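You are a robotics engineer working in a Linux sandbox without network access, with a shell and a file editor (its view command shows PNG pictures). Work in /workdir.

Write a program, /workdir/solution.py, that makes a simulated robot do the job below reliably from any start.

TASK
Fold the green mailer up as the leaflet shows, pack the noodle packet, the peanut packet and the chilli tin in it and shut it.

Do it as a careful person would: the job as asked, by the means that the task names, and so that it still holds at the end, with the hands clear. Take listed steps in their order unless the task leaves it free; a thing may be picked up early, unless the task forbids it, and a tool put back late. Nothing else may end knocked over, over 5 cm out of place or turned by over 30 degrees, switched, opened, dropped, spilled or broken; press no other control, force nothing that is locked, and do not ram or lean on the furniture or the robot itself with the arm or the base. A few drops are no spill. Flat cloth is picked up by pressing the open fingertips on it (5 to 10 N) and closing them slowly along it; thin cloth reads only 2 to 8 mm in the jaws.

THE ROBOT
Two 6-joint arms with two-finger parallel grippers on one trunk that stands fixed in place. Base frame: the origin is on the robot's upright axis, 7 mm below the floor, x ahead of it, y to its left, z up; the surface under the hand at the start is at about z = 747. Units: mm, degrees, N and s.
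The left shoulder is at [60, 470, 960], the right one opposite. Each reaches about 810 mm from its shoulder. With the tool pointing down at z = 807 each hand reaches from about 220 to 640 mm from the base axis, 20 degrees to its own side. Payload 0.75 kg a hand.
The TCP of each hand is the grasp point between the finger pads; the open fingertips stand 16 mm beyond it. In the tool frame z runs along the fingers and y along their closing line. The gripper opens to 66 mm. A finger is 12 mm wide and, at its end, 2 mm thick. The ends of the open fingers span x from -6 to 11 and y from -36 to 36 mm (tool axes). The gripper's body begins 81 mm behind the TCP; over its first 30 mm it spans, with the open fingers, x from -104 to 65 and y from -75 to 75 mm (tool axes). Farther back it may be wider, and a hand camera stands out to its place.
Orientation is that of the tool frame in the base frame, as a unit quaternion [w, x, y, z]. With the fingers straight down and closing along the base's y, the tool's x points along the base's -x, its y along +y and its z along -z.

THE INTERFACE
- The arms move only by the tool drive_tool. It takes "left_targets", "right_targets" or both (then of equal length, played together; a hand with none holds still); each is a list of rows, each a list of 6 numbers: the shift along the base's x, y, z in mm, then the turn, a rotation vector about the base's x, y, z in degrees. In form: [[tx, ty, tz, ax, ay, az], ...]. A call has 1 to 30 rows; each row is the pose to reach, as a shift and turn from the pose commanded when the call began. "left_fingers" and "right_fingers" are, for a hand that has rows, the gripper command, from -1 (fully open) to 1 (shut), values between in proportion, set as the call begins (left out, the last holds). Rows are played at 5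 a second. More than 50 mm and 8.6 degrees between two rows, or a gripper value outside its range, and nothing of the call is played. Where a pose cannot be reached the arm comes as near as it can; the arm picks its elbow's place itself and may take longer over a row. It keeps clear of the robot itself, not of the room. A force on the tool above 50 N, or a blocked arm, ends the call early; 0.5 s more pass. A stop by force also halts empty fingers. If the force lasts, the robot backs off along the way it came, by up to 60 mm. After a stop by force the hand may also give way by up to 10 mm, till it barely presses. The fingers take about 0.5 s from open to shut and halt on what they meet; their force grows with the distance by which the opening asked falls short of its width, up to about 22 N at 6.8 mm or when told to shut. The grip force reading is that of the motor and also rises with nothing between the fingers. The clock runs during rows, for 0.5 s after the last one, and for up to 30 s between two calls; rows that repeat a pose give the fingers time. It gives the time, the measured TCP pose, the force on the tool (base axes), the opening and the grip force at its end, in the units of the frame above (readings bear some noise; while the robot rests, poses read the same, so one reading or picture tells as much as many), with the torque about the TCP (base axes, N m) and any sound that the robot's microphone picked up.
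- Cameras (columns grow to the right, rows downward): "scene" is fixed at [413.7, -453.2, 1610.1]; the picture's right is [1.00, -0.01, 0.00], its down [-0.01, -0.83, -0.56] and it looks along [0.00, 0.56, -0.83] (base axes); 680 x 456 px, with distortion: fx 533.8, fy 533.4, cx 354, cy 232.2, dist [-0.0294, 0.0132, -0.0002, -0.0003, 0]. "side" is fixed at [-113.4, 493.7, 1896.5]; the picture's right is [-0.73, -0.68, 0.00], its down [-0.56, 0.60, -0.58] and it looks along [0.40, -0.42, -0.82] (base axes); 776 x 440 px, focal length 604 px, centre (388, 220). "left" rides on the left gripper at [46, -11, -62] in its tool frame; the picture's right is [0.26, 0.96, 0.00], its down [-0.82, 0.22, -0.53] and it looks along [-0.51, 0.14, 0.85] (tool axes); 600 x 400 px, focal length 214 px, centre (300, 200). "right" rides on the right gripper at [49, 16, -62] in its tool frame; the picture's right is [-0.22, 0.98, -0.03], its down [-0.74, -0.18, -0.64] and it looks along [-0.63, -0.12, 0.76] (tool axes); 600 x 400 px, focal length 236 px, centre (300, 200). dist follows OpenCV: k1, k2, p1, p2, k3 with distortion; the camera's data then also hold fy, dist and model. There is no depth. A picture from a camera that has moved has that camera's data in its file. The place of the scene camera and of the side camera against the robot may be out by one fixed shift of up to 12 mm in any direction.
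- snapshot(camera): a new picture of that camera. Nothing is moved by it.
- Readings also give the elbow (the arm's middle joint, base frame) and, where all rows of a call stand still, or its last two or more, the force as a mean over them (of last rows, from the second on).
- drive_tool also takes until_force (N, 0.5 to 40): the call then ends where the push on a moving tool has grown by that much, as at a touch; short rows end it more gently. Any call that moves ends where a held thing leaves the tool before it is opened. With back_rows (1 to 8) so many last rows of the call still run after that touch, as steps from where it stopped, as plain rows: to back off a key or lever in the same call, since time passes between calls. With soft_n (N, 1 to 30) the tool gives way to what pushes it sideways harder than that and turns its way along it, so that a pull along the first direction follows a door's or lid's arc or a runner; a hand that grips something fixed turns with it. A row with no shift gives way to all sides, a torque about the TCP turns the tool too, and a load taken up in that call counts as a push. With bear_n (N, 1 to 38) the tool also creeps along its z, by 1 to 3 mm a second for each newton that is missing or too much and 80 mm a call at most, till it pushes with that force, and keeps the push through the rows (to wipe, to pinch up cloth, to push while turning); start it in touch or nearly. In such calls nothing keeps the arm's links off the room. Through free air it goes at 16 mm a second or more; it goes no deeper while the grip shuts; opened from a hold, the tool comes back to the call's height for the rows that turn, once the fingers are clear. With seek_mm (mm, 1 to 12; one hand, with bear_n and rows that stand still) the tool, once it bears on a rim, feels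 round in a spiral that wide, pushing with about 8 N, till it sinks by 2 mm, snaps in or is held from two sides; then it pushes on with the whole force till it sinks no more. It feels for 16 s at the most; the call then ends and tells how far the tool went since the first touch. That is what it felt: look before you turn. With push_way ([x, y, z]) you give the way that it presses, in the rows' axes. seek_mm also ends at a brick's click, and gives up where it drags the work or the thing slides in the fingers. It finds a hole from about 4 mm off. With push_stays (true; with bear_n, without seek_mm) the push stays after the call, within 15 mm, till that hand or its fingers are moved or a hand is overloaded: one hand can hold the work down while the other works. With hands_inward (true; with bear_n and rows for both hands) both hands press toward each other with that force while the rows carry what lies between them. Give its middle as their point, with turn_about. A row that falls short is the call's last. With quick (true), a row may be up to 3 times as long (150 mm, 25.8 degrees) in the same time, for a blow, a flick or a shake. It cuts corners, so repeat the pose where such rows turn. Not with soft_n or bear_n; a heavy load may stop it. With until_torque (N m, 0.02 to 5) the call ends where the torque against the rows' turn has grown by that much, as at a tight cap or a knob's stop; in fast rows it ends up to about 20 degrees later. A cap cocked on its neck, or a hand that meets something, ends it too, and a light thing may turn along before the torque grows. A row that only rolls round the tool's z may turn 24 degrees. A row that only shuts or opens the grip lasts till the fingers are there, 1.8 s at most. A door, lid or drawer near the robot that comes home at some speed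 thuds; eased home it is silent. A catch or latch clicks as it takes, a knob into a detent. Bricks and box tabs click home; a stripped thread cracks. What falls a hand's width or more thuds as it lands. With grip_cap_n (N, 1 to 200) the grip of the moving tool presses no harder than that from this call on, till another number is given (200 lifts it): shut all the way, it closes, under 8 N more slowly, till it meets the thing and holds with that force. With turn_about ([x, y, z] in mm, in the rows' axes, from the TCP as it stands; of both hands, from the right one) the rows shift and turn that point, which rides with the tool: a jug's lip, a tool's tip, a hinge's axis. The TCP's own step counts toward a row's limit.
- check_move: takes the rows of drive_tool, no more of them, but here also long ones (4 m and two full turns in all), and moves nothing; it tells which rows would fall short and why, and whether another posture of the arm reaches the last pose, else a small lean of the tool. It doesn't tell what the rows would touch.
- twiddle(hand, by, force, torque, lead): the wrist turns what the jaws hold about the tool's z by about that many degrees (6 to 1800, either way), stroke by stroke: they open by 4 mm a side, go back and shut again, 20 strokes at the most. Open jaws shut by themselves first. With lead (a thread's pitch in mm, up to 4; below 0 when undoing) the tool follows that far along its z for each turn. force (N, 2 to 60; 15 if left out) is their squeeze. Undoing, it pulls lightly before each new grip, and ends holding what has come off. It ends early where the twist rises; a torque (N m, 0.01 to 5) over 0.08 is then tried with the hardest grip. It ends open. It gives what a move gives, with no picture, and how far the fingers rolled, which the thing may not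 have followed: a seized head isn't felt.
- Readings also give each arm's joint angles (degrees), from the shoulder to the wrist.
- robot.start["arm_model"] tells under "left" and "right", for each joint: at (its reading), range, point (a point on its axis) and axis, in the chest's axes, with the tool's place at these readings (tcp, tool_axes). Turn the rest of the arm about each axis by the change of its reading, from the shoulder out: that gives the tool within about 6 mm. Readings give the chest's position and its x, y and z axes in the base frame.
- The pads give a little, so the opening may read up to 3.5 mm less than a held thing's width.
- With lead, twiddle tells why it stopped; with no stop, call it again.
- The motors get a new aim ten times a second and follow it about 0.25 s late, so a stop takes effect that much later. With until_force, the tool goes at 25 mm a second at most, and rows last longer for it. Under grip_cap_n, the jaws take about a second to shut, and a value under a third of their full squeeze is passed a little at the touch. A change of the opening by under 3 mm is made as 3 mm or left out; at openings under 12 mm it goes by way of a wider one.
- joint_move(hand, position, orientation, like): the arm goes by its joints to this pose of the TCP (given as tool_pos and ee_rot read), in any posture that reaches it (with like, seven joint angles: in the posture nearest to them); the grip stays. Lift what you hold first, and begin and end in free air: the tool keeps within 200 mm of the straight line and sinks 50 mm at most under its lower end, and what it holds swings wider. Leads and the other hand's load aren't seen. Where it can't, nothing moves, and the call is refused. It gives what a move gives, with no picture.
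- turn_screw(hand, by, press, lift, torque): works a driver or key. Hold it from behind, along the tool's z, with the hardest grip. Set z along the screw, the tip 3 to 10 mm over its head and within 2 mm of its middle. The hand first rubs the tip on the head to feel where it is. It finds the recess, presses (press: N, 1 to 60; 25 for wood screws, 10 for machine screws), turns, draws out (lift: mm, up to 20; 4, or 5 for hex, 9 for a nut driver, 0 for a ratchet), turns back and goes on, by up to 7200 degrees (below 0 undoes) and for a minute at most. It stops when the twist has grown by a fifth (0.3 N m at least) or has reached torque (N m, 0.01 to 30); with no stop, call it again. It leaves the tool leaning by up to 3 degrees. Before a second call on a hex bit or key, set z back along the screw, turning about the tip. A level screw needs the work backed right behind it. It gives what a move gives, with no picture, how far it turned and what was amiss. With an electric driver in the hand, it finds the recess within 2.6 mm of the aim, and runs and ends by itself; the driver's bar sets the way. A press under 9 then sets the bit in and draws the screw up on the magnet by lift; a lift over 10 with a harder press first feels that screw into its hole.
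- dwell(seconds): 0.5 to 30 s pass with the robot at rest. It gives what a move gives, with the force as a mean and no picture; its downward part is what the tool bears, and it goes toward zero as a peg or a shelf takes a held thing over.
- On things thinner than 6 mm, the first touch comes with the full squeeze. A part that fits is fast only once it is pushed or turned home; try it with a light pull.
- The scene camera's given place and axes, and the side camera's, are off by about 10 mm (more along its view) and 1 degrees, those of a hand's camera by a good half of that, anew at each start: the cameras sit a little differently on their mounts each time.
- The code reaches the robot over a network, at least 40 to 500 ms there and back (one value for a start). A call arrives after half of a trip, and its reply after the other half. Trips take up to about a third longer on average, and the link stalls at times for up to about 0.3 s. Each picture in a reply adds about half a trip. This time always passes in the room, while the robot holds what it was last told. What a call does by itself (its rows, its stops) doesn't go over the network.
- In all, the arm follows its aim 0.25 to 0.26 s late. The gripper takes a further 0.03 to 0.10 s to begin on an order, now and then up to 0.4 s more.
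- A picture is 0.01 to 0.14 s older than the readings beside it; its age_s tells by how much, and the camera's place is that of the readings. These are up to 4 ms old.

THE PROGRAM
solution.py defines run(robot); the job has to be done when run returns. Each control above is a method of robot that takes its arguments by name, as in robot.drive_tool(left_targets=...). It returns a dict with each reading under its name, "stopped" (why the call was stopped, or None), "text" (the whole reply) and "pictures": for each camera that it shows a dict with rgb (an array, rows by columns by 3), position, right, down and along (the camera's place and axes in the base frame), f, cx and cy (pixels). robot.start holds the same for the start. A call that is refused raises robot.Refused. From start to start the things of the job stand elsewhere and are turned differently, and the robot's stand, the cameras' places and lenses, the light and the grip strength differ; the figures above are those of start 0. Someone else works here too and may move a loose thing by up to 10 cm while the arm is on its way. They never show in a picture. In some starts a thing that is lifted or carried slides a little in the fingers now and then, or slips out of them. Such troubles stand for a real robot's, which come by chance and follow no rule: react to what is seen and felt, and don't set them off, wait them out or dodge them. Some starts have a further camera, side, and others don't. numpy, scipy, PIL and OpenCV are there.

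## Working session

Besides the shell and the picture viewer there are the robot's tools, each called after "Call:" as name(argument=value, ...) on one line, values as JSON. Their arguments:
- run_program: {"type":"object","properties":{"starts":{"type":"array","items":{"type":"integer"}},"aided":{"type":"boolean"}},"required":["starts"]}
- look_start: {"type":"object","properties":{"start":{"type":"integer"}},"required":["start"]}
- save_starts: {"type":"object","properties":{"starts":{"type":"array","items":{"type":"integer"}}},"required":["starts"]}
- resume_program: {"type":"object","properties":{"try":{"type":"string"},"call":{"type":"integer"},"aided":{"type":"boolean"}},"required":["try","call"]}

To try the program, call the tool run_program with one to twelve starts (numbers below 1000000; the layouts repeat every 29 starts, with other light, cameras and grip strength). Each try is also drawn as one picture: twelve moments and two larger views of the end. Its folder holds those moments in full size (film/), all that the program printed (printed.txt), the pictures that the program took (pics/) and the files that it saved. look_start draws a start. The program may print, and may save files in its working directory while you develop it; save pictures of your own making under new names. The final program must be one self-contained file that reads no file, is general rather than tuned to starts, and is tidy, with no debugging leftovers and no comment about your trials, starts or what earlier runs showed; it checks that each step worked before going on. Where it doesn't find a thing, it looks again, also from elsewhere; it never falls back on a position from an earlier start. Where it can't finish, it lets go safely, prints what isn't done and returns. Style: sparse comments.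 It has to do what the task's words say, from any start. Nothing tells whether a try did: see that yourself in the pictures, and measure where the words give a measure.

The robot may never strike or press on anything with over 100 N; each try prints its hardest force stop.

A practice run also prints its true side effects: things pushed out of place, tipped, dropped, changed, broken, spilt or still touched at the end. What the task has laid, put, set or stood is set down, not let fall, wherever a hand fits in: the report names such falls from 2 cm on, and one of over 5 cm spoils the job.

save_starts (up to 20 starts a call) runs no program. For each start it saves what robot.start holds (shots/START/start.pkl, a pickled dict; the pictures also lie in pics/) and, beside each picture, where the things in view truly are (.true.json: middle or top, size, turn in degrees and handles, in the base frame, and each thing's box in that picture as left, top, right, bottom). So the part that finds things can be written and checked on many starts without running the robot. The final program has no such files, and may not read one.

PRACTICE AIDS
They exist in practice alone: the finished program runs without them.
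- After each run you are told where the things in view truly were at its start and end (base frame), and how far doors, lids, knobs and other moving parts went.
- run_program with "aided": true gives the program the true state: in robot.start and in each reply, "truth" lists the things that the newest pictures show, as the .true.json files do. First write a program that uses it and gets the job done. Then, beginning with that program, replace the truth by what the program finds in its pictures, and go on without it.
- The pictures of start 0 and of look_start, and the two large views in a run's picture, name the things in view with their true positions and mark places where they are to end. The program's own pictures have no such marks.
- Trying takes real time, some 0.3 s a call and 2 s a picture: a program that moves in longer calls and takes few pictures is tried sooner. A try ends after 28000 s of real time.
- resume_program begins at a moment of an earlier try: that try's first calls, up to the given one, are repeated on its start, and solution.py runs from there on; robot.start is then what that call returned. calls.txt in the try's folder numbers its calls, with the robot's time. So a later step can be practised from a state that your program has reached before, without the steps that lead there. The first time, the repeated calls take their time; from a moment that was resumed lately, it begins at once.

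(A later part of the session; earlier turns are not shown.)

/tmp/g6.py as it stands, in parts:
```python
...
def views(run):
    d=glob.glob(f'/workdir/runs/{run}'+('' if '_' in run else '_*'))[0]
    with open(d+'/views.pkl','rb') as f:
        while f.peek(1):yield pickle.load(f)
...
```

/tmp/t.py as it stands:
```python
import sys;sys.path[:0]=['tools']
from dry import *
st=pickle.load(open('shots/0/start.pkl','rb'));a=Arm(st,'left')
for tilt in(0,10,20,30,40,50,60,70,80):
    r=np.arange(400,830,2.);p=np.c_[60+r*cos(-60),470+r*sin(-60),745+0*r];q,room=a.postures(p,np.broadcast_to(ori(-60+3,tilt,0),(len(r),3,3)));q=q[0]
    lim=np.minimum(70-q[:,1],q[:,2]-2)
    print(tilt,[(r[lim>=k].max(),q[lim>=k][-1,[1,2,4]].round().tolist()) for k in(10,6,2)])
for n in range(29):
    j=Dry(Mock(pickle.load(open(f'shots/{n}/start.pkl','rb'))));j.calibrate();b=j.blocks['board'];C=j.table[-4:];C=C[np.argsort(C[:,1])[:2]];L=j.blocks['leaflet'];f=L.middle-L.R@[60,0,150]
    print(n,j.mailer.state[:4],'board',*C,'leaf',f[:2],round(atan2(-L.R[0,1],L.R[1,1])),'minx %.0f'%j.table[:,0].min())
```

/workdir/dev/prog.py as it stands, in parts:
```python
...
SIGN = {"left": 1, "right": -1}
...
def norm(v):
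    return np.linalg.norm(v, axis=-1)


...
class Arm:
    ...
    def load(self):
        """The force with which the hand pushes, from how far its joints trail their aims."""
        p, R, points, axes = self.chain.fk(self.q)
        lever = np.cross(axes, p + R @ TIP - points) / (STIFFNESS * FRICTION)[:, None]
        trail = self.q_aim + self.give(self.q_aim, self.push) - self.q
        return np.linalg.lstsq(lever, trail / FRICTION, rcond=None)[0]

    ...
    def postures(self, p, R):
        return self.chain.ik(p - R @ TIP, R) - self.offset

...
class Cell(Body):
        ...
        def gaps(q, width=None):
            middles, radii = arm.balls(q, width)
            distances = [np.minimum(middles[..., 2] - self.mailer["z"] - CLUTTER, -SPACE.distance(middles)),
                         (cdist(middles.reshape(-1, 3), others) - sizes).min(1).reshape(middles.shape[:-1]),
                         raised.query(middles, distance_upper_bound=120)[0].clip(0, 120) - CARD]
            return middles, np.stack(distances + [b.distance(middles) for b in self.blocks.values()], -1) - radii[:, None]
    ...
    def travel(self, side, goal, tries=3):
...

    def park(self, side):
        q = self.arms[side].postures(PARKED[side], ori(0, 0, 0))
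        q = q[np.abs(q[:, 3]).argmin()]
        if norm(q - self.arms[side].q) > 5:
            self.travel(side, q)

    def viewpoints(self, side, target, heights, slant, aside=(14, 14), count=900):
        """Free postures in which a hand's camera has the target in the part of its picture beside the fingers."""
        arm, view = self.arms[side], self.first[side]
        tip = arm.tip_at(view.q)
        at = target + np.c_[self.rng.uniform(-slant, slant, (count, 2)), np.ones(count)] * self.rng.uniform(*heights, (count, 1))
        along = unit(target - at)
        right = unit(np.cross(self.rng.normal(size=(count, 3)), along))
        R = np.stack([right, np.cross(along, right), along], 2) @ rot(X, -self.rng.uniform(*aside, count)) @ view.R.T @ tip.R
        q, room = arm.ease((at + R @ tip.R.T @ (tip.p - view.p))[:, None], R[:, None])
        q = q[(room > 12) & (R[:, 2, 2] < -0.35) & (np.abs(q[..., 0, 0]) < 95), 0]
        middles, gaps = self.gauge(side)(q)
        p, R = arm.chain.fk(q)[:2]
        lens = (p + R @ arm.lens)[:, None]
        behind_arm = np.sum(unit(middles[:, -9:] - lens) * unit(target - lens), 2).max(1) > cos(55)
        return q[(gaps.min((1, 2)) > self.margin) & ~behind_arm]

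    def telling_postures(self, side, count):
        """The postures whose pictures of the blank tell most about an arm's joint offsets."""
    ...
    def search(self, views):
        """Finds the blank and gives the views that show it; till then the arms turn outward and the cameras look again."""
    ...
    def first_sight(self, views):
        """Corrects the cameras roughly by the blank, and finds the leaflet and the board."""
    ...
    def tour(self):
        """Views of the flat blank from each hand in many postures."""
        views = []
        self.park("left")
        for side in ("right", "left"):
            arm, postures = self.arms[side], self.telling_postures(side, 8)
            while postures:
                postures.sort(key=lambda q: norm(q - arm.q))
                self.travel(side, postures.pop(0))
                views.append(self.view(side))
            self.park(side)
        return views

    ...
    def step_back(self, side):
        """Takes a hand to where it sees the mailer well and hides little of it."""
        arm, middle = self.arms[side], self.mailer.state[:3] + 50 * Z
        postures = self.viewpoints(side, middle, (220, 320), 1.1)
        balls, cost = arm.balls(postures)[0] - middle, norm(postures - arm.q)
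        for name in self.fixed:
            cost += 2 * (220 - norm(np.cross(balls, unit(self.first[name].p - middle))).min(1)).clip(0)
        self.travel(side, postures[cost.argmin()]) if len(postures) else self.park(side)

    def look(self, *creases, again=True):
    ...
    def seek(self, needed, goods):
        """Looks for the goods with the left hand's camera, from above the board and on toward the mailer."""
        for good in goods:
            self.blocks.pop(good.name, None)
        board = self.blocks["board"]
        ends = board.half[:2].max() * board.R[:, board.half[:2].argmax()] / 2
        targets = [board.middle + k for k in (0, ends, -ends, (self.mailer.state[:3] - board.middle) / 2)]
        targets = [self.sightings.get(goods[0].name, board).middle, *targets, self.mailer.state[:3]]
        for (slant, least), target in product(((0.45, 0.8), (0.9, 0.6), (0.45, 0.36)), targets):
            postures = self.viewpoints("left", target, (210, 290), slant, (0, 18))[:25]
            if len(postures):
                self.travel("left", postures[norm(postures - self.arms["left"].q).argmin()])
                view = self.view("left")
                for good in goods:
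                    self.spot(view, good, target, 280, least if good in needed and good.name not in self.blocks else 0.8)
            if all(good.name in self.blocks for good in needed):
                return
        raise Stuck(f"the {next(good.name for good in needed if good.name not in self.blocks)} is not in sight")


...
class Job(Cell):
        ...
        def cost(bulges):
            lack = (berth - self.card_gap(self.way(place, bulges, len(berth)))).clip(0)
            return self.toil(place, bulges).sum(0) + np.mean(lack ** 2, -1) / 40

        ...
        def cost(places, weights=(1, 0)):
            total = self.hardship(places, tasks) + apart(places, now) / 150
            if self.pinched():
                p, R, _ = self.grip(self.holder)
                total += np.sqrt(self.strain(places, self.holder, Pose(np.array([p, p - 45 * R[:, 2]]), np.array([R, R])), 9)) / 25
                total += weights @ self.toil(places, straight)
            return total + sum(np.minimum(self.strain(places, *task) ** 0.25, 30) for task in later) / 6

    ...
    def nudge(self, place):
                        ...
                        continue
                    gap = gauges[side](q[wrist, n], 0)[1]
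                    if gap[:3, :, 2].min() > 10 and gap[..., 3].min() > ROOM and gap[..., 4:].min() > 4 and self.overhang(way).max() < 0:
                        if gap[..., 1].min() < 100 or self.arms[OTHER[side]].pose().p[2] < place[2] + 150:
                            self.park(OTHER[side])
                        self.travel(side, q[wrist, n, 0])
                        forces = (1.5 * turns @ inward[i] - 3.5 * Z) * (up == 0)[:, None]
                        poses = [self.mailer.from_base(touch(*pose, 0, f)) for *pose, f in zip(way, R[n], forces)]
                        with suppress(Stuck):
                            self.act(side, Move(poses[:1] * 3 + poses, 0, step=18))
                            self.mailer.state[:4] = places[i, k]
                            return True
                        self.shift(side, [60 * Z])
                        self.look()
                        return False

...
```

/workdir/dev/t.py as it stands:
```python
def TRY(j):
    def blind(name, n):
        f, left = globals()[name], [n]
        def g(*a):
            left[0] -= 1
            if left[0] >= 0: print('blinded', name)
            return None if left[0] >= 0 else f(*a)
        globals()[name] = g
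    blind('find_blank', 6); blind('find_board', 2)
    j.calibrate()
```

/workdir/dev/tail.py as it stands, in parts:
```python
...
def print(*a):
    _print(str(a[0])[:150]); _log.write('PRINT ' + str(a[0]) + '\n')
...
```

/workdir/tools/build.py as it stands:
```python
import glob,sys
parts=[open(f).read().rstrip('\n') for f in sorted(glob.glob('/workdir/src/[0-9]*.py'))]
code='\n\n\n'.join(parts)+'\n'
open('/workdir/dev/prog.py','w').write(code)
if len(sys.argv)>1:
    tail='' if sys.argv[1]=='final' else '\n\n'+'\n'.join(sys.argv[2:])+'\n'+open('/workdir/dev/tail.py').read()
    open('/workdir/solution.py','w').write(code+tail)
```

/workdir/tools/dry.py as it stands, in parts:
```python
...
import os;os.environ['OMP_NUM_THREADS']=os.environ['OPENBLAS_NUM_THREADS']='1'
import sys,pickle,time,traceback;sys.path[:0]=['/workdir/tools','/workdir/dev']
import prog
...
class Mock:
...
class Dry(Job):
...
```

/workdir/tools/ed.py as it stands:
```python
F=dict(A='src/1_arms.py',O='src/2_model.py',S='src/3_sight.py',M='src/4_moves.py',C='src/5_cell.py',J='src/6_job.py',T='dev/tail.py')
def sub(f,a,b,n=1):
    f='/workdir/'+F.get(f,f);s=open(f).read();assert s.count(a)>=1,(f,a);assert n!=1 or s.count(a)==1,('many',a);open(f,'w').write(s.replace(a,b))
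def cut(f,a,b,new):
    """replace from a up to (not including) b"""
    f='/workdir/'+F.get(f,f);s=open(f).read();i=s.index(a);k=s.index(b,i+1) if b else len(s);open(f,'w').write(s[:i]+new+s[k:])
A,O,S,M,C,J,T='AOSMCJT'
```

View /workdir/view/a.png

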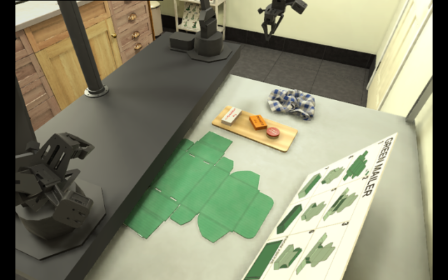

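```bash
cd /workdir; python3 - <<'E'
import sys;sys.path[:0]=['/workdir/tools']
from ed import *
sub(C,'''        return q[(gaps.min((1, 2)) > self.margin) & ~behind_arm]
''','''        at_shoulder = norm(middles[:, :-9] - arm.chain.shoulder).min(1) < 160
        return q[(gaps.min((1, 2)) > self.margin) & ~behind_arm & ~at_shoulder]
''')
sub(C,'''                self.travel(side, postures.pop(0))
                views.append(self.view(side))
''','''                with suppress(Stuck):
                    self.travel(side, postures.pop(0))
                    views.append(self.view(side))
''')
sub(C,'''        self.travel(side, postures[cost.argmin()]) if len(postures) else self.park(side)
''','''        if not self.reach_best(side, postures, cost):
            self.park(side)
''')
sub(C,'''            if len(postures):
                self.travel("left", postures[norm(postures - self.arms["left"].q).argmin()])
                view = self.view("left")
''','''            if self.reach_best("left", postures, norm(postures - self.arms["left"].q)):
                view = self.view("left")
''')
sub(C,'''    def park(self, side):
''','''    def reach_best(self, side, postures, costs):
        """Goes to the cheapest of the postures, or else to the next one; False if neither is reached."""
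        for q in postures[np.argsort(costs)[:2]]:
            with suppress(Stuck):
                self.travel(side, q)
                return True
        return False

    def park(self, side):
''')
E
sleep 100; sed -E 's/<bulge[^>]*> //g' /tmp/dry3.txt | tail -3 | cut -c1-330
python3 tools/build.py dev "$(cat dev/t.py)"
cat > /tmp/f.py <<'E'
import sys;sys.path[:0]=['/workdir/tools']
from dry import *
for n in (4,18,8,11,0):
    j=Dry(Mock(pickle.load(open(f'/workdir/shots/{n}/start.pkl','rb'))));j.first_sight(j.search(list(j.first.values())));j.park('left');j.park('right')
    print(n,[len(j.viewpoints(s,j.mailer.state[:3]+50*Z,(220,320),1.1)) for s in SIGN],[len(j.telling_postures(s,8)) for s in SIGN],len(j.viewpoints('left',j.blocks['board'].middle,(210,290),.45,(0,18))))
E
python3 /tmp/f.py
```

```text
18 / 10>270,-169,-14 10>298,-186,-5 / 10>380,-189,-3 / 10>308,-174,14 10>320,-201,15 10>408,-199,10 10>385,-219,15 10>384,-218,13 / 10>370,-191,3 20>347,-119,-9 / 10>350,-116,-12 / 10>380,-64,-23 / 10>364,-56,-9 / / | 853s 131h cpu121
22 / 1.1>254,-159,-27(1:j10 card:boar2) 0.1>254,-159,-27(1:j15 card:boar2) 10>301,-192,-5 / 10>384,-193,3 / 10>343,-212,23 10>437,-187,21 10>362,-211,25 10>389,-207,14 / 10>355,-184,13 20>329,-114,1 / 10>347,-98,-10 / 10>378,-67,-25 / 10>367,-63,-8 / / | 765s 110h cpu112
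23 / 1.1>333,-203,2 0.1>333,-203,2 10>339,-204,-1 / 10>412,-196,10 / 10>358,-239,16 10>396,-203,5 10>402,-219,19 10>403,-207,16 / 10>374,-176,15 20>354,-106,1 / 10>367,-101,-5 / 10>388,-77,-36 / 10>371,-70,-7 / / | 807s 130h cpu118
4 [75, 256] [8, 8] 616
18 [141, 309] [8, 8] 832
8 [81, 433] [8, 8] 826
11 [184, 375] [8, 8] 603
0 [211, 384] [8, 8] 1053
```

Call:
run_program(starts=[18], aided=true)

```text
start 18: the program ran to its end; ended at 189 s after 164 calls; force stops 0; side effects: none; picture: runs/181_start18/film.png
truly, at the start (base frame, mm): green mailer middle [239.0, -179.0, 737.0], turned -102.0 degrees; noodle packet middle [289.0, 149.0, 753.0], turned 81.0 degrees; green mailer inside top [243.0, -180.0, 739.0], turned -102.0 degrees; peanut packet middle [394.0, 153.0, 752.0], turned -53.0 degrees; chilli tin middle [460.0, 112.0, 753.0], turned 160.0 degrees; small goods board middle [385.0, 134.0, 740.0], turned -99.0 degrees; green mailer lid middle [410.0, -214.0, 737.0], turned to -0.0 degrees (shut 90.0, open 0.0); green mailer back wall middle [325.0, -197.0, 737.0], turned to -0.0 degrees (shut 90.0, open 0.0); green mailer left lid wing middle [431.0, -111.0, 737.0], turned to 0.0 degrees (shut 90.0, open 0.0); green mailer left back ear middle [347.0, -84.0, 737.0], turned to 0.0 degrees (shut 90.0, open 0.0); green mailer tuck flap middle [491.0, -231.0, 737.0], turned to -0.0 degrees (shut 90.0, open 0.0); green mailer left inner wall middle [278.0, 11.0, 737.0], turned to 0.0 degrees (shut 90.0, open 0.0); green mailer right lid wing middle [389.0, -317.0, 737.0], turned to 0.0 degrees (shut 90.0, open 0.0); green mailer right back ear middle [300.0, -309.0, 737.0], turned to 0.0 degrees (shut 90.0, open 0.0); green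 mailer left wall top middle [271.0, -22.0, 737.0], turned to 0.0 degrees (shut 90.0, open 0.0); green mailer left outer wall middle [264.0, -56.0, 737.0], turned to -0.0 degrees (shut 90.0, open 0.0)
truly, at the end (base frame, mm): green mailer middle [239.0, -179.0, 737.0], turned -102.0 degrees; noodle packet middle [289.0, 149.0, 753.0], turned 81.0 degrees; green mailer inside top [243.0, -180.0, 739.0], turned -102.0 degrees; peanut packet middle [394.0, 153.0, 752.0], turned -53.0 degrees; chilli tin middle [460.0, 112.0, 753.0], turned 160.0 degrees; small goods board middle [385.0, 134.0, 740.0], turned -99.0 degrees; green mailer right lid wing middle [389.0, -317.0, 737.0], turned to 0.0 degrees (shut 90.0, open 0.0); green mailer right back ear middle [300.0, -309.0, 737.0], turned to 0.0 degrees (shut 90.0, open 0.0); napkin middle [495.0, 338.0, 752.0], its own corners [[530.0, 377.0, 755.0], [580.0, 249.0, 745.0], [435.0, 285.0, 737.0], [408.0, 431.0, 737.0]], 25% lying open; green mailer right inner wall middle [199.0, -369.0, 737.0], turned to 0.0 degrees (shut 90.0, open 0.0); green mailer right wall top middle [206.0, -335.0, 737.0], turned to 0.0 degrees (shut 90.0, open 0.0); green mailer left inner wall middle [278.0, 11.0, 737.0], turned to 0.0 degrees (shut 90.0, open 0.0); green mailer right outer wall middle [213.0, -301.0, 737.0], turned to -0.0 degrees (shut 90.0, open 0.0); green mailer left wall top middle [271.0, -22.0, 737.0], turned to 0.0 degrees (shut 90.0, open 0.0); green mailer lid middle [410.0, -214.0, 737.0], turned to -0.0 degrees (shut 90.0, open 0.0); green mailer back wall middle [325.0, -197.0, 737.0], turned to -0.0 degrees (shut 90.0, open 0.0)
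truly, parts that move: green mailer lid turns from 90 (shut) to 0 (open) degrees: -0 at the start, -0 to -0 on the way, -0 at the end; green mailer back wall turns from 90 (shut) to 0 (open) degrees: -0 at the start, -0 to -0 on the way, -0 at the end; green mailer left lid wing turns from 90 (shut) to 0 (open) degrees: 0 at the start, 0 to 0 on the way, 0 at the end; green mailer left back ear turns from 90 (shut) to 0 (open) degrees: 0 at the start, 0 to 0 on the way, 0 at the end; green mailer tuck flap turns from 90 (shut) to 0 (open) degrees: -0 at the start, -0 to -0 on the way, -0 at the end; green mailer left inner wall turns from 90 (shut) to 0 (open) degrees: 0 at the start, 0 to 0 on the way, 0 at the end; green mailer right lid wing turns from 90 (shut) to 0 (open) degrees: 0 at the start, 0 to 0 on the way, 0 at the end; green mailer right back ear turns from 90 (shut) to 0 (open) degrees: 0 at the start, 0 to 0 on the way, 0 at the end
blinded
blinded
blinded
blinded
blinded
blinded
blinded
blinded
marks 0:0 1:164 sim 189 real 197
```

```bash
cd /workdir && python3 tools/build.py final && cp solution.py keep/final_b.py && wc -l solution.py && python3 -m py_compile solution.py && diff <(cat keep/final_a.py) solution.py | head -300
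```

```text
2083 solution.py
1328a1329,1336
>     def reach_best(self, side, postures, costs):
>         """Goes to the cheapest of the postures, or else to the next one; False if neither is reached."""
>         for q in postures[np.argsort(costs)[:2]]:
>             with suppress(Stuck):
>                 self.travel(side, q)
>                 return True
>         return False
> 
1349c1357,1358
<         return q[(gaps.min((1, 2)) > self.margin) & ~behind_arm]
---
>         at_shoulder = norm(middles[:, :-9] - arm.chain.shoulder).min(1) < 160
>         return q[(gaps.min((1, 2)) > self.margin) & ~behind_arm & ~at_shoulder]
1369a1379,1390
>     def search(self, views):
>         """Finds the blank and gives the views that show it; till then the arms turn outward and the cameras look again."""
>         for _ in range(4):
>             fixed = [view for view in views if not view.camera.arm]
>             self.mailer = find_blank(fixed, TABLE) or find_blank(views, TABLE) or self.mailer
>             if self.mailer:
>                 return views
>             for side, arm in self.arms.items():
>                 self.swing(side, arm.q * [0.6, 1, 1, 1, 1, 1])
>             views = [self.view(name) for name in self.cameras]
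>         raise Stuck("the mailer is not in sight")
> 
1371,1375c1392
<         """Finds the blank, the leaflet and the board, and corrects the cameras roughly."""
<         fixed = [view for view in views if not view.camera.arm]
<         self.mailer = find_blank(fixed, TABLE) or find_blank(views, TABLE) or self.mailer
<         if not self.mailer:
<             raise Stuck("the mailer is not in sight")
---
>         """Corrects the cameras roughly by the blank, and finds the leaflet and the board."""
1395a1413,1426
>     def tour(self):
>         """Views of the flat blank from each hand in many postures."""
>         views = []
>         self.park("left")
>         for side in ("right", "left"):
>             arm, postures = self.arms[side], self.telling_postures(side, 8)
>             while postures:
>                 postures.sort(key=lambda q: norm(q - arm.q))
>                 with suppress(Stuck):
>                     self.travel(side, postures.pop(0))
>                     views.append(self.view(side))
>             self.park(side)
>         return views
> 
1397c1428
<         """Learns the errors of arms and cameras from pictures of the flat blank."""
---
>         """Learns the errors of arms and cameras from the flat blank; anew if that was moved or a thing is not seen."""
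1399,1402c1430,1431
<         for attempt in range(3):
<             if attempt:
<                 self.step_back("right")
<                 views = [self.view(name) for name in self.cameras]
---
>         for last in (False, False, True):
>             views = self.search(views)
1404,1411c1433
<             self.park("left")
<             for side in ("right", "left"):
<                 arm, postures = self.arms[side], self.telling_postures(side, 8)
<                 while postures:
<                     postures.sort(key=lambda q: norm(q - arm.q))
<                     self.travel(side, postures.pop(0))
<                     views.append(self.view(side))
<                 self.park(side)
---
>             views += self.tour()
1413,1418c1435,1442
<             if changed < 0.06 * same + 10:
<                 break
<         if np.median(self.adjust(views, (30, 20, 12, 8, 5, 3, 3))) < 60 or not {"leaflet", "board"} <= set(self.blocks):
<             raise Stuck("the cameras do not show the table well enough")
<         self.seek(GOODS, GOODS)
<         self.survey()
---
>             if last or changed < 0.06 * same + 10:
>                 agree = self.adjust(views, (30, 20, 12, 8, 5, 3, 3))
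>                 if np.median(agree) >= 60 and {"leaflet", "board"} <= set(self.blocks):
>                     self.seek(GOODS, GOODS)
>                     return self.survey()
>             self.step_back("right")
>             views = [self.view(name) for name in self.cameras]
>         raise Stuck("the cameras do not show the table well enough")
1438c1462,1463
<         self.travel(side, postures[cost.argmin()]) if len(postures) else self.park(side)
---
>         if not self.reach_best(side, postures, cost):
>             self.park(side)
1479,1480c1504
<             if len(postures):
<                 self.travel("left", postures[norm(postures - self.arms["left"].q).argmin()])
---
>             if self.reach_best("left", postures, norm(postures - self.arms["left"].q)):
1653c1677
<     def best_place(self, tasks, later=()):
---
>     def best_place(self, tasks, later=(), wider_searches=0):
1665a1690,1693
>         for _ in range(wider_searches):
>             if self.hardship(place, tasks) > 50:
>                 places = np.array([place, breed(cost, now, [140, 140, 0, 30], self.rng)])
>                 place = places[cost(places).argmin()]
1766c1794
<         place = self.best_place(tasks, later)
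---
>         place = self.best_place(tasks, later, 8 if self.pinched() else 0)
```

Call:
run_program(starts=[198,199,200,201,202,207,208,211,216,221,225,226])

```text
start 198: the program ran to its end; ended at 915 s after 549 calls; force stops 0; side effects: none; picture: runs/182_start198/film.png
truly, at the start (base frame, mm): green mailer middle [328.0, -171.0, 743.0], turned -86.0 degrees; noodle packet middle [354.0, 182.0, 759.0], turned 61.0 degrees; green mailer inside top [332.0, -171.0, 745.0], turned -86.0 degrees; peanut packet middle [436.0, 206.0, 759.0], turned -118.0 degrees; chilli tin middle [527.0, 195.0, 759.0], turned -129.0 degrees; small goods board middle [432.0, 185.0, 746.0], turned -95.0 degrees; green mailer left outer wall middle [319.0, -46.0, 743.0], turned to -0.0 degrees (shut 90.0, open 0.0); green mailer back wall middle [416.0, -164.0, 743.0], turned to -0.0 degrees (shut 90.0, open 0.0); green mailer left back ear middle [406.0, -50.0, 743.0], turned to 0.0 degrees (shut 90.0, open 0.0); green mailer left wall top middle [316.0, -12.0, 743.0], turned to 0.0 degrees (shut 90.0, open 0.0); green mailer front wall middle [241.0, -178.0, 743.0], turned to -0.0 degrees (shut 90.0, open 0.0); green mailer left front ear middle [233.0, -63.0, 743.0], turned to -0.0 degrees (shut 90.0, open 0.0); green mailer left inner wall middle [313.0, 23.0, 743.0], turned to 0.0 degrees (shut 90.0, open 0.0); green mailer lid middle [502.0, -158.0, 743.0], turned to -0.0 degrees (shut 90.0, open 0.0); green mailer left lid wing middle [494.0, -53.0, 743.0], turned to 0.0 degrees (shut 90.0, open 0.0); green mailer right outer wall middle [338.0, -296.0, 743.0], turned to -0.0 degrees (shut 90.0, open 0.0)
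truly, at the end (base frame, mm): green mailer middle [369.0, -64.0, 743.0], turned -100.0 degrees; noodle packet middle [373.0, -71.0, 771.0], turned 81.0 degrees; peanut packet middle [375.0, -38.0, 754.0], turned 170.0 degrees; green mailer right wall top middle [353.0, -153.0, 806.0], turned to 89.4 degrees (shut 90.0, open 0.0); napkin middle [572.0, 376.0, 758.0], its own corners [[605.0, 417.0, 760.0], [663.0, 292.0, 751.0], [517.0, 319.0, 742.0], [480.0, 463.0, 742.0]], 25% lying open; green mailer right outer wall middle [353.0, -156.0, 775.0], turned to 89.6 degrees (shut 90.0, open 0.0); green mailer right inner wall middle [354.0, -149.0, 775.0], turned to 90.0 degrees (shut 90.0, open 0.0); green mailer right lid wing middle [356.0, -143.0, 781.0], turned to 94.9 degrees (shut 90.0, open 0.0); small goods board middle [432.0, 185.0, 746.0], turned -95.0 degrees; green mailer lid middle [369.0, -64.0, 804.0], turned to 91.4 degrees (shut 90.0, open 0.0); green mailer back wall middle [424.0, -73.0, 775.0], turned to 91.0 degrees (shut 90.0, open 0.0); green mailer tuck flap middle [315.0, -55.0, 773.0], turned to 88.2 degrees (shut 90.0, open 0.0); green mailer front wall middle [312.0, -54.0, 774.0], turned to 89.3 degrees (shut 90.0, open 0.0)
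truly, parts that move: green mailer left outer wall turns from 90 (shut) to 0 (open) degrees: -0 at the start, -0.1 to 90.5 on the way, 89.6 at the end; green mailer back wall turns from 90 (shut) to 0 (open) degrees: -0 at the start, -0.1 to 91.2 on the way, 91 at the end; green mailer left back ear turns from 90 (shut) to 0 (open) degrees: 0 at the start, -21.5 to 172 on the way, 89.5 at the end; green mailer left wall top turns from 90 (shut) to 0 (open) degrees: 0 at the start, 0 to 94.9 on the way, 94.9 at the end; green mailer front wall turns from 90 (shut) to 0 (open) degrees: -0 at the start, -0 to 157.7 on the way, 89.3 at the end; green mailer left front ear turns from 90 (shut) to 0 (open) degrees: -0 at the start, -62.2 to 172 on the way, 89.5 at the end; green mailer left inner wall turns from 90 (shut) to 0 (open) degrees: 0 at the start, 0 to 109.4 on the way, 85.4 at the end; green mailer lid turns from 90 (shut) to 0 (open) degrees: -0 at the start, -12 to 91.4 on the way, 91.4 at the end

start 199: the program ran to its end; ended at 988 s after 607 calls; force stops 0; side effects: none; picture: runs/182_start199/film.png
truly, at the start (base frame, mm): green mailer middle [323.0, -106.0, 742.0], turned -55.0 degrees; noodle packet middle [286.0, 214.0, 757.0], turned 95.0 degrees; green mailer inside top [326.0, -103.0, 744.0], turned -55.0 degrees; peanut packet middle [379.0, 185.0, 757.0], turned -117.0 degrees; chilli tin middle [454.0, 208.0, 756.0], turned -178.0 degrees; green mailer back wall middle [395.0, -55.0, 742.0], turned to -0.0 degrees (shut 90.0, open 0.0); green mailer left back ear middle [328.0, 38.0, 742.0], turned to 0.0 degrees (shut 90.0, open 0.0); green mailer left outer wall middle [251.0, -3.0, 742.0], turned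 to -0.0 degrees (shut 90.0, open 0.0); green mailer lid middle [466.0, -6.0, 742.0], turned to -0.0 degrees (shut 90.0, open 0.0); green mailer front wall middle [251.0, -156.0, 742.0], turned to 0.0 degrees (shut 90.0, open 0.0); green mailer left wall top middle [232.0, 26.0, 742.0], turned to 0.0 degrees (shut 90.0, open 0.0); green mailer right back ear middle [460.0, -150.0, 742.0], turned to 0.0 degrees (shut 90.0, open 0.0); green mailer left lid wing middle [406.0, 81.0, 742.0], turned to 0.0 degrees (shut 90.0, open 0.0); green mailer right outer wall middle [394.0, -208.0, 742.0], turned to -0.0 degrees (shut 90.0, open 0.0); green mailer left front ear middle [186.0, -61.0, 742.0], turned to -0.0 degrees (shut 90.0, open 0.0); green mailer left inner wall middle [212.0, 54.0, 742.0], turned to 0.0 degrees (shut 90.0, open 0.0)
truly, at the end (base frame, mm): green mailer middle [381.0, -68.0, 742.0], turned -97.0 degrees; noodle packet middle [387.0, -77.0, 769.0], turned 83.0 degrees; green mailer inside top [384.0, -69.0, 744.0], turned -97.0 degrees; peanut packet middle [391.0, -44.0, 752.0], turned 172.0 degrees; chilli tin middle [383.0, -109.0, 752.0], turned 173.0 degrees; napkin middle [476.0, 415.0, 757.0], its own corners [[508.0, 458.0, 759.0], [568.0, 333.0, 750.0], [421.0, 359.0, 741.0], [383.0, 502.0, 741.0]], 25% lying open; small goods board middle [376.0, 206.0, 745.0], turned -90.0 degrees; green mailer right wall top middle [369.0, -158.0, 805.0], turned to 89.9 degrees (shut 90.0, open 0.0); green mailer right outer wall middle [368.0, -161.0, 774.0], turned to 89.6 degrees (shut 90.0, open 0.0); green mailer right inner wall middle [369.0, -154.0, 774.0], turned to 89.4 degrees (shut 90.0, open 0.0); green mailer right lid wing middle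 [371.0, -148.0, 780.0], turned to 94.9 degrees (shut 90.0, open 0.0); green mailer lid middle [381.0, -68.0, 803.0], turned to 91.5 degrees (shut 90.0, open 0.0); green mailer back wall middle [436.0, -75.0, 774.0], turned to 90.9 degrees (shut 90.0, open 0.0); green mailer tuck flap middle [327.0, -61.0, 772.0], turned to 88.1 degrees (shut 90.0, open 0.0); green mailer front wall middle [324.0, -61.0, 773.0], turned to 89.4 degrees (shut 90.0, open 0.0)
truly, parts that move: green mailer back wall turns from 90 (shut) to 0 (open) degrees: -0 at the start, -0.1 to 91.2 on the way, 90.9 at the end; green mailer left back ear turns from 90 (shut) to 0 (open) degrees: 0 at the start, -28.4 to 172 on the way, 89.5 at the end; green mailer left outer wall turns from 90 (shut) to 0 (open) degrees: -0 at the start, -0.1 to 90.5 on the way, 89.6 at the end; green mailer lid turns from 90 (shut) to 0 (open) degrees: -0 at the start, -21 to 91.5 on the way, 91.5 at the end; green mailer front wall turns from 90 (shut) to 0 (open) degrees: 0 at the start, 0 to 159.5 on the way, 89.4 at the end; green mailer left wall top turns from 90 (shut) to 0 (open) degrees: 0 at the start, 0 to 98.7 on the way, 94.9 at the end; green mailer right back ear turns from 90 (shut) to 0 (open) degrees: 0 at the start, -28.4 to 172 on the way, 89.5 at the end; green mailer left lid wing turns from 90 (shut) to 0 (open) degrees: 0 at the start, 0 to 172 on the way, 95.3 at the end
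packing the peanut packet: the fingers lost their hold

start 200: the program ran to its end; ended at 1099 s after 543 calls; force stops 0; side effects: none; picture: runs/182_start200/film.png
truly, at the start (base frame, mm): green mailer middle [329.0, -135.0, 743.0], turned -69.0 degrees; noodle packet middle [479.0, 207.0, 758.0], turned -141.0 degrees; green mailer inside top [332.0, -133.0, 744.0], turned -69.0 degrees; peanut packet middle [372.0, 244.0, 757.0], turned 38.0 degrees; chilli tin middle [291.0, 210.0, 757.0], turned 81.0 degrees; green mailer back wall middle [411.0, -104.0, 743.0], turned to -0.0 degrees (shut 90.0, open 0.0); green mailer left back ear middle [369.0, 3.0, 743.0], turned to 0.0 degrees (shut 90.0, open 0.0); green mailer left outer wall middle [285.0, -18.0, 743.0], turned to -0.0 degrees (shut 90.0, open 0.0); green mailer left wall top middle [272.0, 15.0, 743.0], turned to 0.0 degrees (shut 90.0, open 0.0); green mailer front wall middle [247.0, -166.0, 743.0], turned to 0.0 degrees (shut 90.0, open 0.0); green mailer left front ear middle [207.0, -58.0, 743.0], turned to -0.0 degrees (shut 90.0, open 0.0); green mailer left lid wing middle [455.0, 25.0, 743.0], turned to 0.0 degrees (shut 90.0, open 0.0); green mailer lid middle [492.0, -73.0, 743.0], turned to -0.0 degrees (shut 90.0, open 0.0); green mailer left inner wall middle [260.0, 47.0, 743.0], turned to 0.0 degrees (shut 90.0, open 0.0); small goods board middle [390.0, 228.0, 745.0], turned 92.0 degrees; green mailer right back ear middle [450.0, -212.0, 743.0], turned to 0.0 degrees (shut 90.0, open 0.0)
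truly, at the end (base frame, mm): green mailer middle [362.0, -53.0, 743.0], turned -98.0 degrees; noodle packet middle [368.0, -61.0, 770.0], turned -100.0 degrees; green mailer inside top [366.0, -53.0, 744.0], turned -98.0 degrees; peanut packet middle [371.0, -29.0, 752.0], turned -9.0 degrees; chilli tin middle [362.0, -93.0, 752.0], turned 7.0 degrees; napkin middle [500.0, 397.0, 757.0], its own corners [[531.0, 439.0, 760.0], [593.0, 316.0, 750.0], [446.0, 338.0, 742.0], [404.0, 481.0, 742.0]], 25% lying open; small goods board middle [390.0, 228.0, 745.0], turned 92.0 degrees; green mailer right wall top middle [350.0, -142.0, 806.0], turned to 81.3 degrees (shut 90.0, open 0.0); green mailer right outer wall middle [349.0, -146.0, 774.0], turned to 89.6 degrees (shut 90.0, open 0.0); green mailer right inner wall middle [350.0, -139.0, 776.0], turned to 98.0 degrees (shut 90.0, open 0.0); green mailer right lid wing middle [352.0, -132.0, 780.0], turned to 95.6 degrees (shut 90.0, open 0.0); green mailer lid middle [362.0, -53.0, 803.0], turned to 91.5 degrees (shut 90.0, open 0.0); green mailer back wall middle [417.0, -61.0, 774.0], turned to 90.9 degrees (shut 90.0, open 0.0); green mailer tuck flap middle [309.0, -46.0, 773.0], turned to 88.1 degrees (shut 90.0, open 0.0); green mailer front wall middle [306.0, -45.0, 774.0], turned to 89.4 degrees (shut 90.0, open 0.0); green mailer left wall top middle [374.0, 36.0, 805.0], turned to 94.9 degrees (shut 90.0, open 0.0)
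truly, parts that move: green mailer back wall turns from 90 (shut) to 0 (open) degrees: -0 at the start, -0.2 to 91.2 on the way, 90.9 at the end; green mailer left back ear turns from 90 (shut) to 0 (open) degrees: 0 at the start, -18.3 to 172 on the way, 89.6 at the end; green mailer left outer wall turns from 90 (shut) to 0 (open) degrees: -0 at the start, -0.1 to 90.6 on the way, 89.6 at the end; green mailer left wall top turns from 90 (shut) to 0 (open) degrees: 0 at the start, 0 to 97.6 on the way, 94.9 at the end; green mailer front wall turns from 90 (shut) to 0 (open) degrees: 0 at the start, 0 to 157.8 on the way, 89.4 at the end; green mailer left front ear turns from 90 (shut) to 0 (open) degrees: -0 at the start, -60.9 to 172 on the way, 89.6 at the end; green mailer left lid wing turns from 90 (shut) to 0 (open) degrees: 0 at the start, 0 to 172 on the way, 95.7 at the end; green mailer lid turns from 90 (shut) to 0 (open) degrees: -0 at the start, -4.7 to 91.5 on the way, 91.5 at the end

start 201: the program ran to its end; ended at 1056 s after 679 calls; force stops 0; side effects: none; picture: runs/182_start201/film.png
truly, at the start (base frame, mm): green mailer middle [338.0, -187.0, 735.0], turned -94.0 degrees; noodle packet middle [583.0, 172.0, 750.0], turned -95.0 degrees; green mailer inside top [342.0, -187.0, 736.0], turned -94.0 degrees; peanut packet middle [465.0, 162.0, 750.0], turned 174.0 degrees; chilli tin middle [383.0, 202.0, 749.0], turned -74.0 degrees; small goods board middle [471.0, 188.0, 737.0], turned 90.0 degrees; green mailer front wall middle [250.0, -180.0, 735.0], turned to 0.0 degrees (shut 90.0, open 0.0); green mailer left inner wall middle [352.0, 7.0, 735.0], turned to 0.0 degrees (shut 90.0, open 0.0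); green mailer left outer wall middle [347.0, -62.0, 735.0], turned to -0.0 degrees (shut 90.0, open 0.0); green mailer back wall middle [426.0, -193.0, 735.0], turned to -0.0 degrees (shut 90.0, open 0.0); green mailer left front ear middle [260.0, -66.0, 735.0], turned to -0.0 degrees (shut 90.0, open 0.0); green mailer right outer wall middle [329.0, -312.0, 735.0], turned to -0.0 degrees (shut 90.0, open 0.0); green mailer right front ear middle [243.0, -295.0, 735.0], turned to -0.0 degrees (shut 90.0, open 0.0); green mailer left wall top middle [350.0, -27.0, 735.0], turned to 0.0 degrees (shut 90.0, open 0.0); green mailer left back ear middle [433.0, -79.0, 735.0], turned to 0.0 degrees (shut 90.0, open 0.0); napkin middle [534.0, 370.0, 749.0], its own corners [[568.0, 411.0, 752.0], [622.0, 284.0, 742.0], [476.0, 315.0, 734.0], [444.0, 461.0, 734.0]], 25% lying open
truly, at the end (base frame, mm): green mailer middle [372.0, -63.0, 735.0], turned -102.0 degrees; noodle packet middle [376.0, -74.0, 763.0], turned -102.0 degrees; peanut packet middle [383.0, -40.0, 745.0], turned 168.0 degrees; chilli tin middle [369.0, -104.0, 745.0], turned -127.0 degrees; napkin middle [534.0, 370.0, 749.0], its own corners [[568.0, 411.0, 752.0], [622.0, 284.0, 742.0], [476.0, 315.0, 734.0], [444.0, 461.0, 734.0]], 25% lying open; green mailer right wall top middle [353.0, -151.0, 798.0], turned to 88.8 degrees (shut 90.0, open 0.0); green mailer right outer wall middle [352.0, -154.0, 766.0], turned to 89.6 degrees (shut 90.0, open 0.0); green mailer right inner wall middle [354.0, -147.0, 767.0], turned to 90.6 degrees (shut 90.0, open 0.0); green mailer right lid wing middle [356.0, -141.0, 772.0], turned to 94.9 degrees (shut 90.0, open 0.0); small goods board middle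 [471.0, 188.0, 737.0], turned 90.0 degrees; green mailer lid middle [372.0, -63.0, 795.0], turned to 91.3 degrees (shut 90.0, open 0.0); green mailer back wall middle [426.0, -75.0, 766.0], turned to 91.1 degrees (shut 90.0, open 0.0); green mailer tuck flap middle [319.0, -52.0, 765.0], turned to 88.3 degrees (shut 90.0, open 0.0); green mailer front wall middle [316.0, -51.0, 766.0], turned to 89.3 degrees (shut 90.0, open 0.0)
truly, parts that move: green mailer front wall turns from 90 (shut) to 0 (open) degrees: 0 at the start, 0 to 157.6 on the way, 89.3 at the end; green mailer left inner wall turns from 90 (shut) to 0 (open) degrees: 0 at the start, 0 to 110.8 on the way, 89.2 at the end; green mailer left outer wall turns from 90 (shut) to 0 (open) degrees: -0 at the start, -0.1 to 90.5 on the way, 89.6 at the end; green mailer back wall turns from 90 (shut) to 0 (open) degrees: -0 at the start, -0.1 to 91.2 on the way, 91.1 at the end; green mailer left front ear turns from 90 (shut) to 0 (open) degrees: -0 at the start, -62 to 172 on the way, 89.5 at the end; green mailer right outer wall turns from 90 (shut) to 0 (open) degrees: -0 at the start, -0.4 to 90.4 on the way, 89.6 at the end; green mailer right front ear turns from 90 (shut) to 0 (open) degrees: -0 at the start, -62 to 172 on the way, 89.5 at the end; green mailer left wall top turns from 90 (shut) to 0 (open) degrees: 0 at the start, 0 to 98.9 on the way, 90.1 at the end

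start 202: the program ran to its end; ended at 1062 s after 637 calls; force stops 0; side effects: none; picture: runs/182_start202/film.png
truly, at the start (base frame, mm): green mailer middle [452.0, -203.0, 747.0], turned -127.0 degrees; noodle packet middle [480.0, 137.0, 762.0], turned -133.0 degrees; green mailer inside top [455.0, -205.0, 748.0], turned -127.0 degrees; peanut packet middle [571.0, 129.0, 761.0], turned -131.0 degrees; chilli tin middle [640.0, 174.0, 762.0], turned 149.0 degrees; green mailer front wall middle [381.0, -150.0, 747.0], turned to 0.0 degrees (shut 90.0, open 0.0); green mailer right front ear middle [313.0, -243.0, 747.0], turned to -0.0 degrees (shut 90.0, open 0.0); green mailer right outer wall middle [377.0, -303.0, 747.0], turned to -0.0 degrees (shut 90.0, open 0.0); green mailer right wall top middle [356.0, -331.0, 747.0], turned to 0.0 degrees (shut 90.0, open 0.0); green mailer left front ear middle [451.0, -59.0, 747.0], turned to -0.0 degrees (shut 90.0, open 0.0); green mailer right inner wall middle [335.0, -358.0, 747.0], turned to 0.0 degrees (shut 90.0, open 0.0); green mailer back wall middle [522.0, -255.0, 747.0], turned to -0.0 degrees (shut 90.0, open 0.0); green mailer right back ear middle [452.0, -347.0, 747.0], turned to 0.0 degrees (shut 90.0, open 0.0); green mailer left outer wall middle [526.0, -103.0, 747.0], turned to -0.0 degrees (shut 90.0, open 0.0); green mailer left wall top middle [547.0, -75.0, 747.0], turned to 0.0 degrees (shut 90.0, open 0.0); green mailer left back ear middle [590.0, -162.0, 747.0], turned to 0.0 degrees (shut 90.0, open 0.0)
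truly, at the end (base frame, mm): green mailer middle [402.0, -96.0, 747.0], turned -101.0 degrees; noodle packet middle [406.0, -101.0, 775.0], turned -102.0 degrees; green mailer inside top [406.0, -97.0, 748.0], turned -101.0 degrees; peanut packet middle [411.0, -72.0, 757.0], turned -171.0 degrees; chilli tin middle [403.0, -134.0, 757.0], turned 136.0 degrees; green mailer right wall top middle [385.0, -184.0, 810.0], turned to 84.7 degrees (shut 90.0, open 0.0); green mailer right outer wall middle [384.0, -188.0, 779.0], turned to 89.6 degrees (shut 90.0, open 0.0); green mailer right inner wall middle [386.0, -181.0, 780.0], turned to 95.2 degrees (shut 90.0, open 0.0); green mailer right lid wing middle [388.0, -175.0, 785.0], turned to 95.2 degrees (shut 90.0, open 0.0); green mailer lid middle [403.0, -96.0, 808.0], turned to 91.3 degrees (shut 90.0, open 0.0); green mailer back wall middle [457.0, -107.0, 779.0], turned to 91.1 degrees (shut 90.0, open 0.0); green mailer tuck flap middle [349.0, -86.0, 777.0], turned to 88.3 degrees (shut 90.0, open 0.0); green mailer front wall middle [346.0, -85.0, 778.0], turned to 89.3 degrees (shut 90.0, open 0.0); napkin middle [698.0, 334.0, 761.0], its own corners [[734.0, 372.0, 764.0], [780.0, 242.0, 754.0], [637.0, 283.0, 746.0], [615.0, 430.0, 746.0]], 25% lying open; small goods board middle [563.0, 140.0, 749.0], turned -74.0 degrees
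truly, parts that move: green mailer front wall turns from 90 (shut) to 0 (open) degrees: 0 at the start, 0 to 154.2 on the way, 89.3 at the end; green mailer right front ear turns from 90 (shut) to 0 (open) degrees: -0 at the start, -49.6 to 172 on the way, 89.5 at the end; green mailer right outer wall turns from 90 (shut) to 0 (open) degrees: -0 at the start, -0.2 to 90.5 on the way, 89.6 at the end; green mailer right wall top turns from 90 (shut) to 0 (open) degrees: 0 at the start, -0.3 to 99.3 on the way, 84.7 at the end; green mailer left front ear turns from 90 (shut) to 0 (open) degrees: -0 at the start, -49.6 to 172 on the way, 91.2 at the end; green mailer right inner wall turns from 90 (shut) to 0 (open) degrees: 0 at the start, -0.2 to 119.6 on the way, 95.2 at the end; green mailer back wall turns from 90 (shut) to 0 (open) degrees: -0 at the start, -0.3 to 91.2 on the way, 91.1 at the end; green mailer right back ear turns from 90 (shut) to 0 (open) degrees: 0 at the start, -20.3 to 172 on the way, 89.5 at the end

start 207: the program ran to its end; ended at 1186 s after 726 calls; force stops 3, the hardest at 50 N; side effects: none; picture: runs/182_start207/film.png
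truly, at the start (base frame, mm): green mailer middle [248.0, -260.0, 744.0], turned -66.0 degrees; noodle packet middle [352.0, 52.0, 760.0], turned 90.0 degrees; green mailer inside top [251.0, -259.0, 746.0], turned -66.0 degrees; peanut packet middle [431.0, 76.0, 760.0], turned -28.0 degrees; chilli tin middle [519.0, 34.0, 760.0], turned 165.0 degrees; green mailer right inner wall middle [327.0, -438.0, 744.0], turned to 0.0 degrees (shut 90.0, open 0.0); green mailer right back ear middle [374.0, -330.0, 744.0], turned to 0.0 degrees (shut 90.0, open 0.0); green mailer right wall top middle [313.0, -406.0, 744.0], turned to 0.0 degrees (shut 90.0, open 0.0); green mailer right outer wall middle [299.0, -375.0, 744.0], turned to -0.0 degrees (shut 90.0, open 0.0); green mailer right lid wing middle [450.0, -285.0, 744.0], turned to 0.0 degrees (shut 90.0, open 0.0); mailer leaflet middle [679.0, -339.0, 876.0], turned -102.0 degrees; green mailer right front ear middle [215.0, -401.0, 744.0], turned to -0.0 degrees (shut 90.0, open 0.0); green mailer back wall middle [328.0, -225.0, 744.0], turned to -0.0 degrees (shut 90.0, open 0.0); green mailer lid middle [407.0, -189.0, 744.0], turned to -0.0 degrees (shut 90.0, open 0.0); small goods board middle [437.0, 61.0, 747.0], turned -97.0 degrees; green mailer left lid wing middle [365.0, -93.0, 744.0], turned to 0.0 degrees (shut 90.0, open 0.0)
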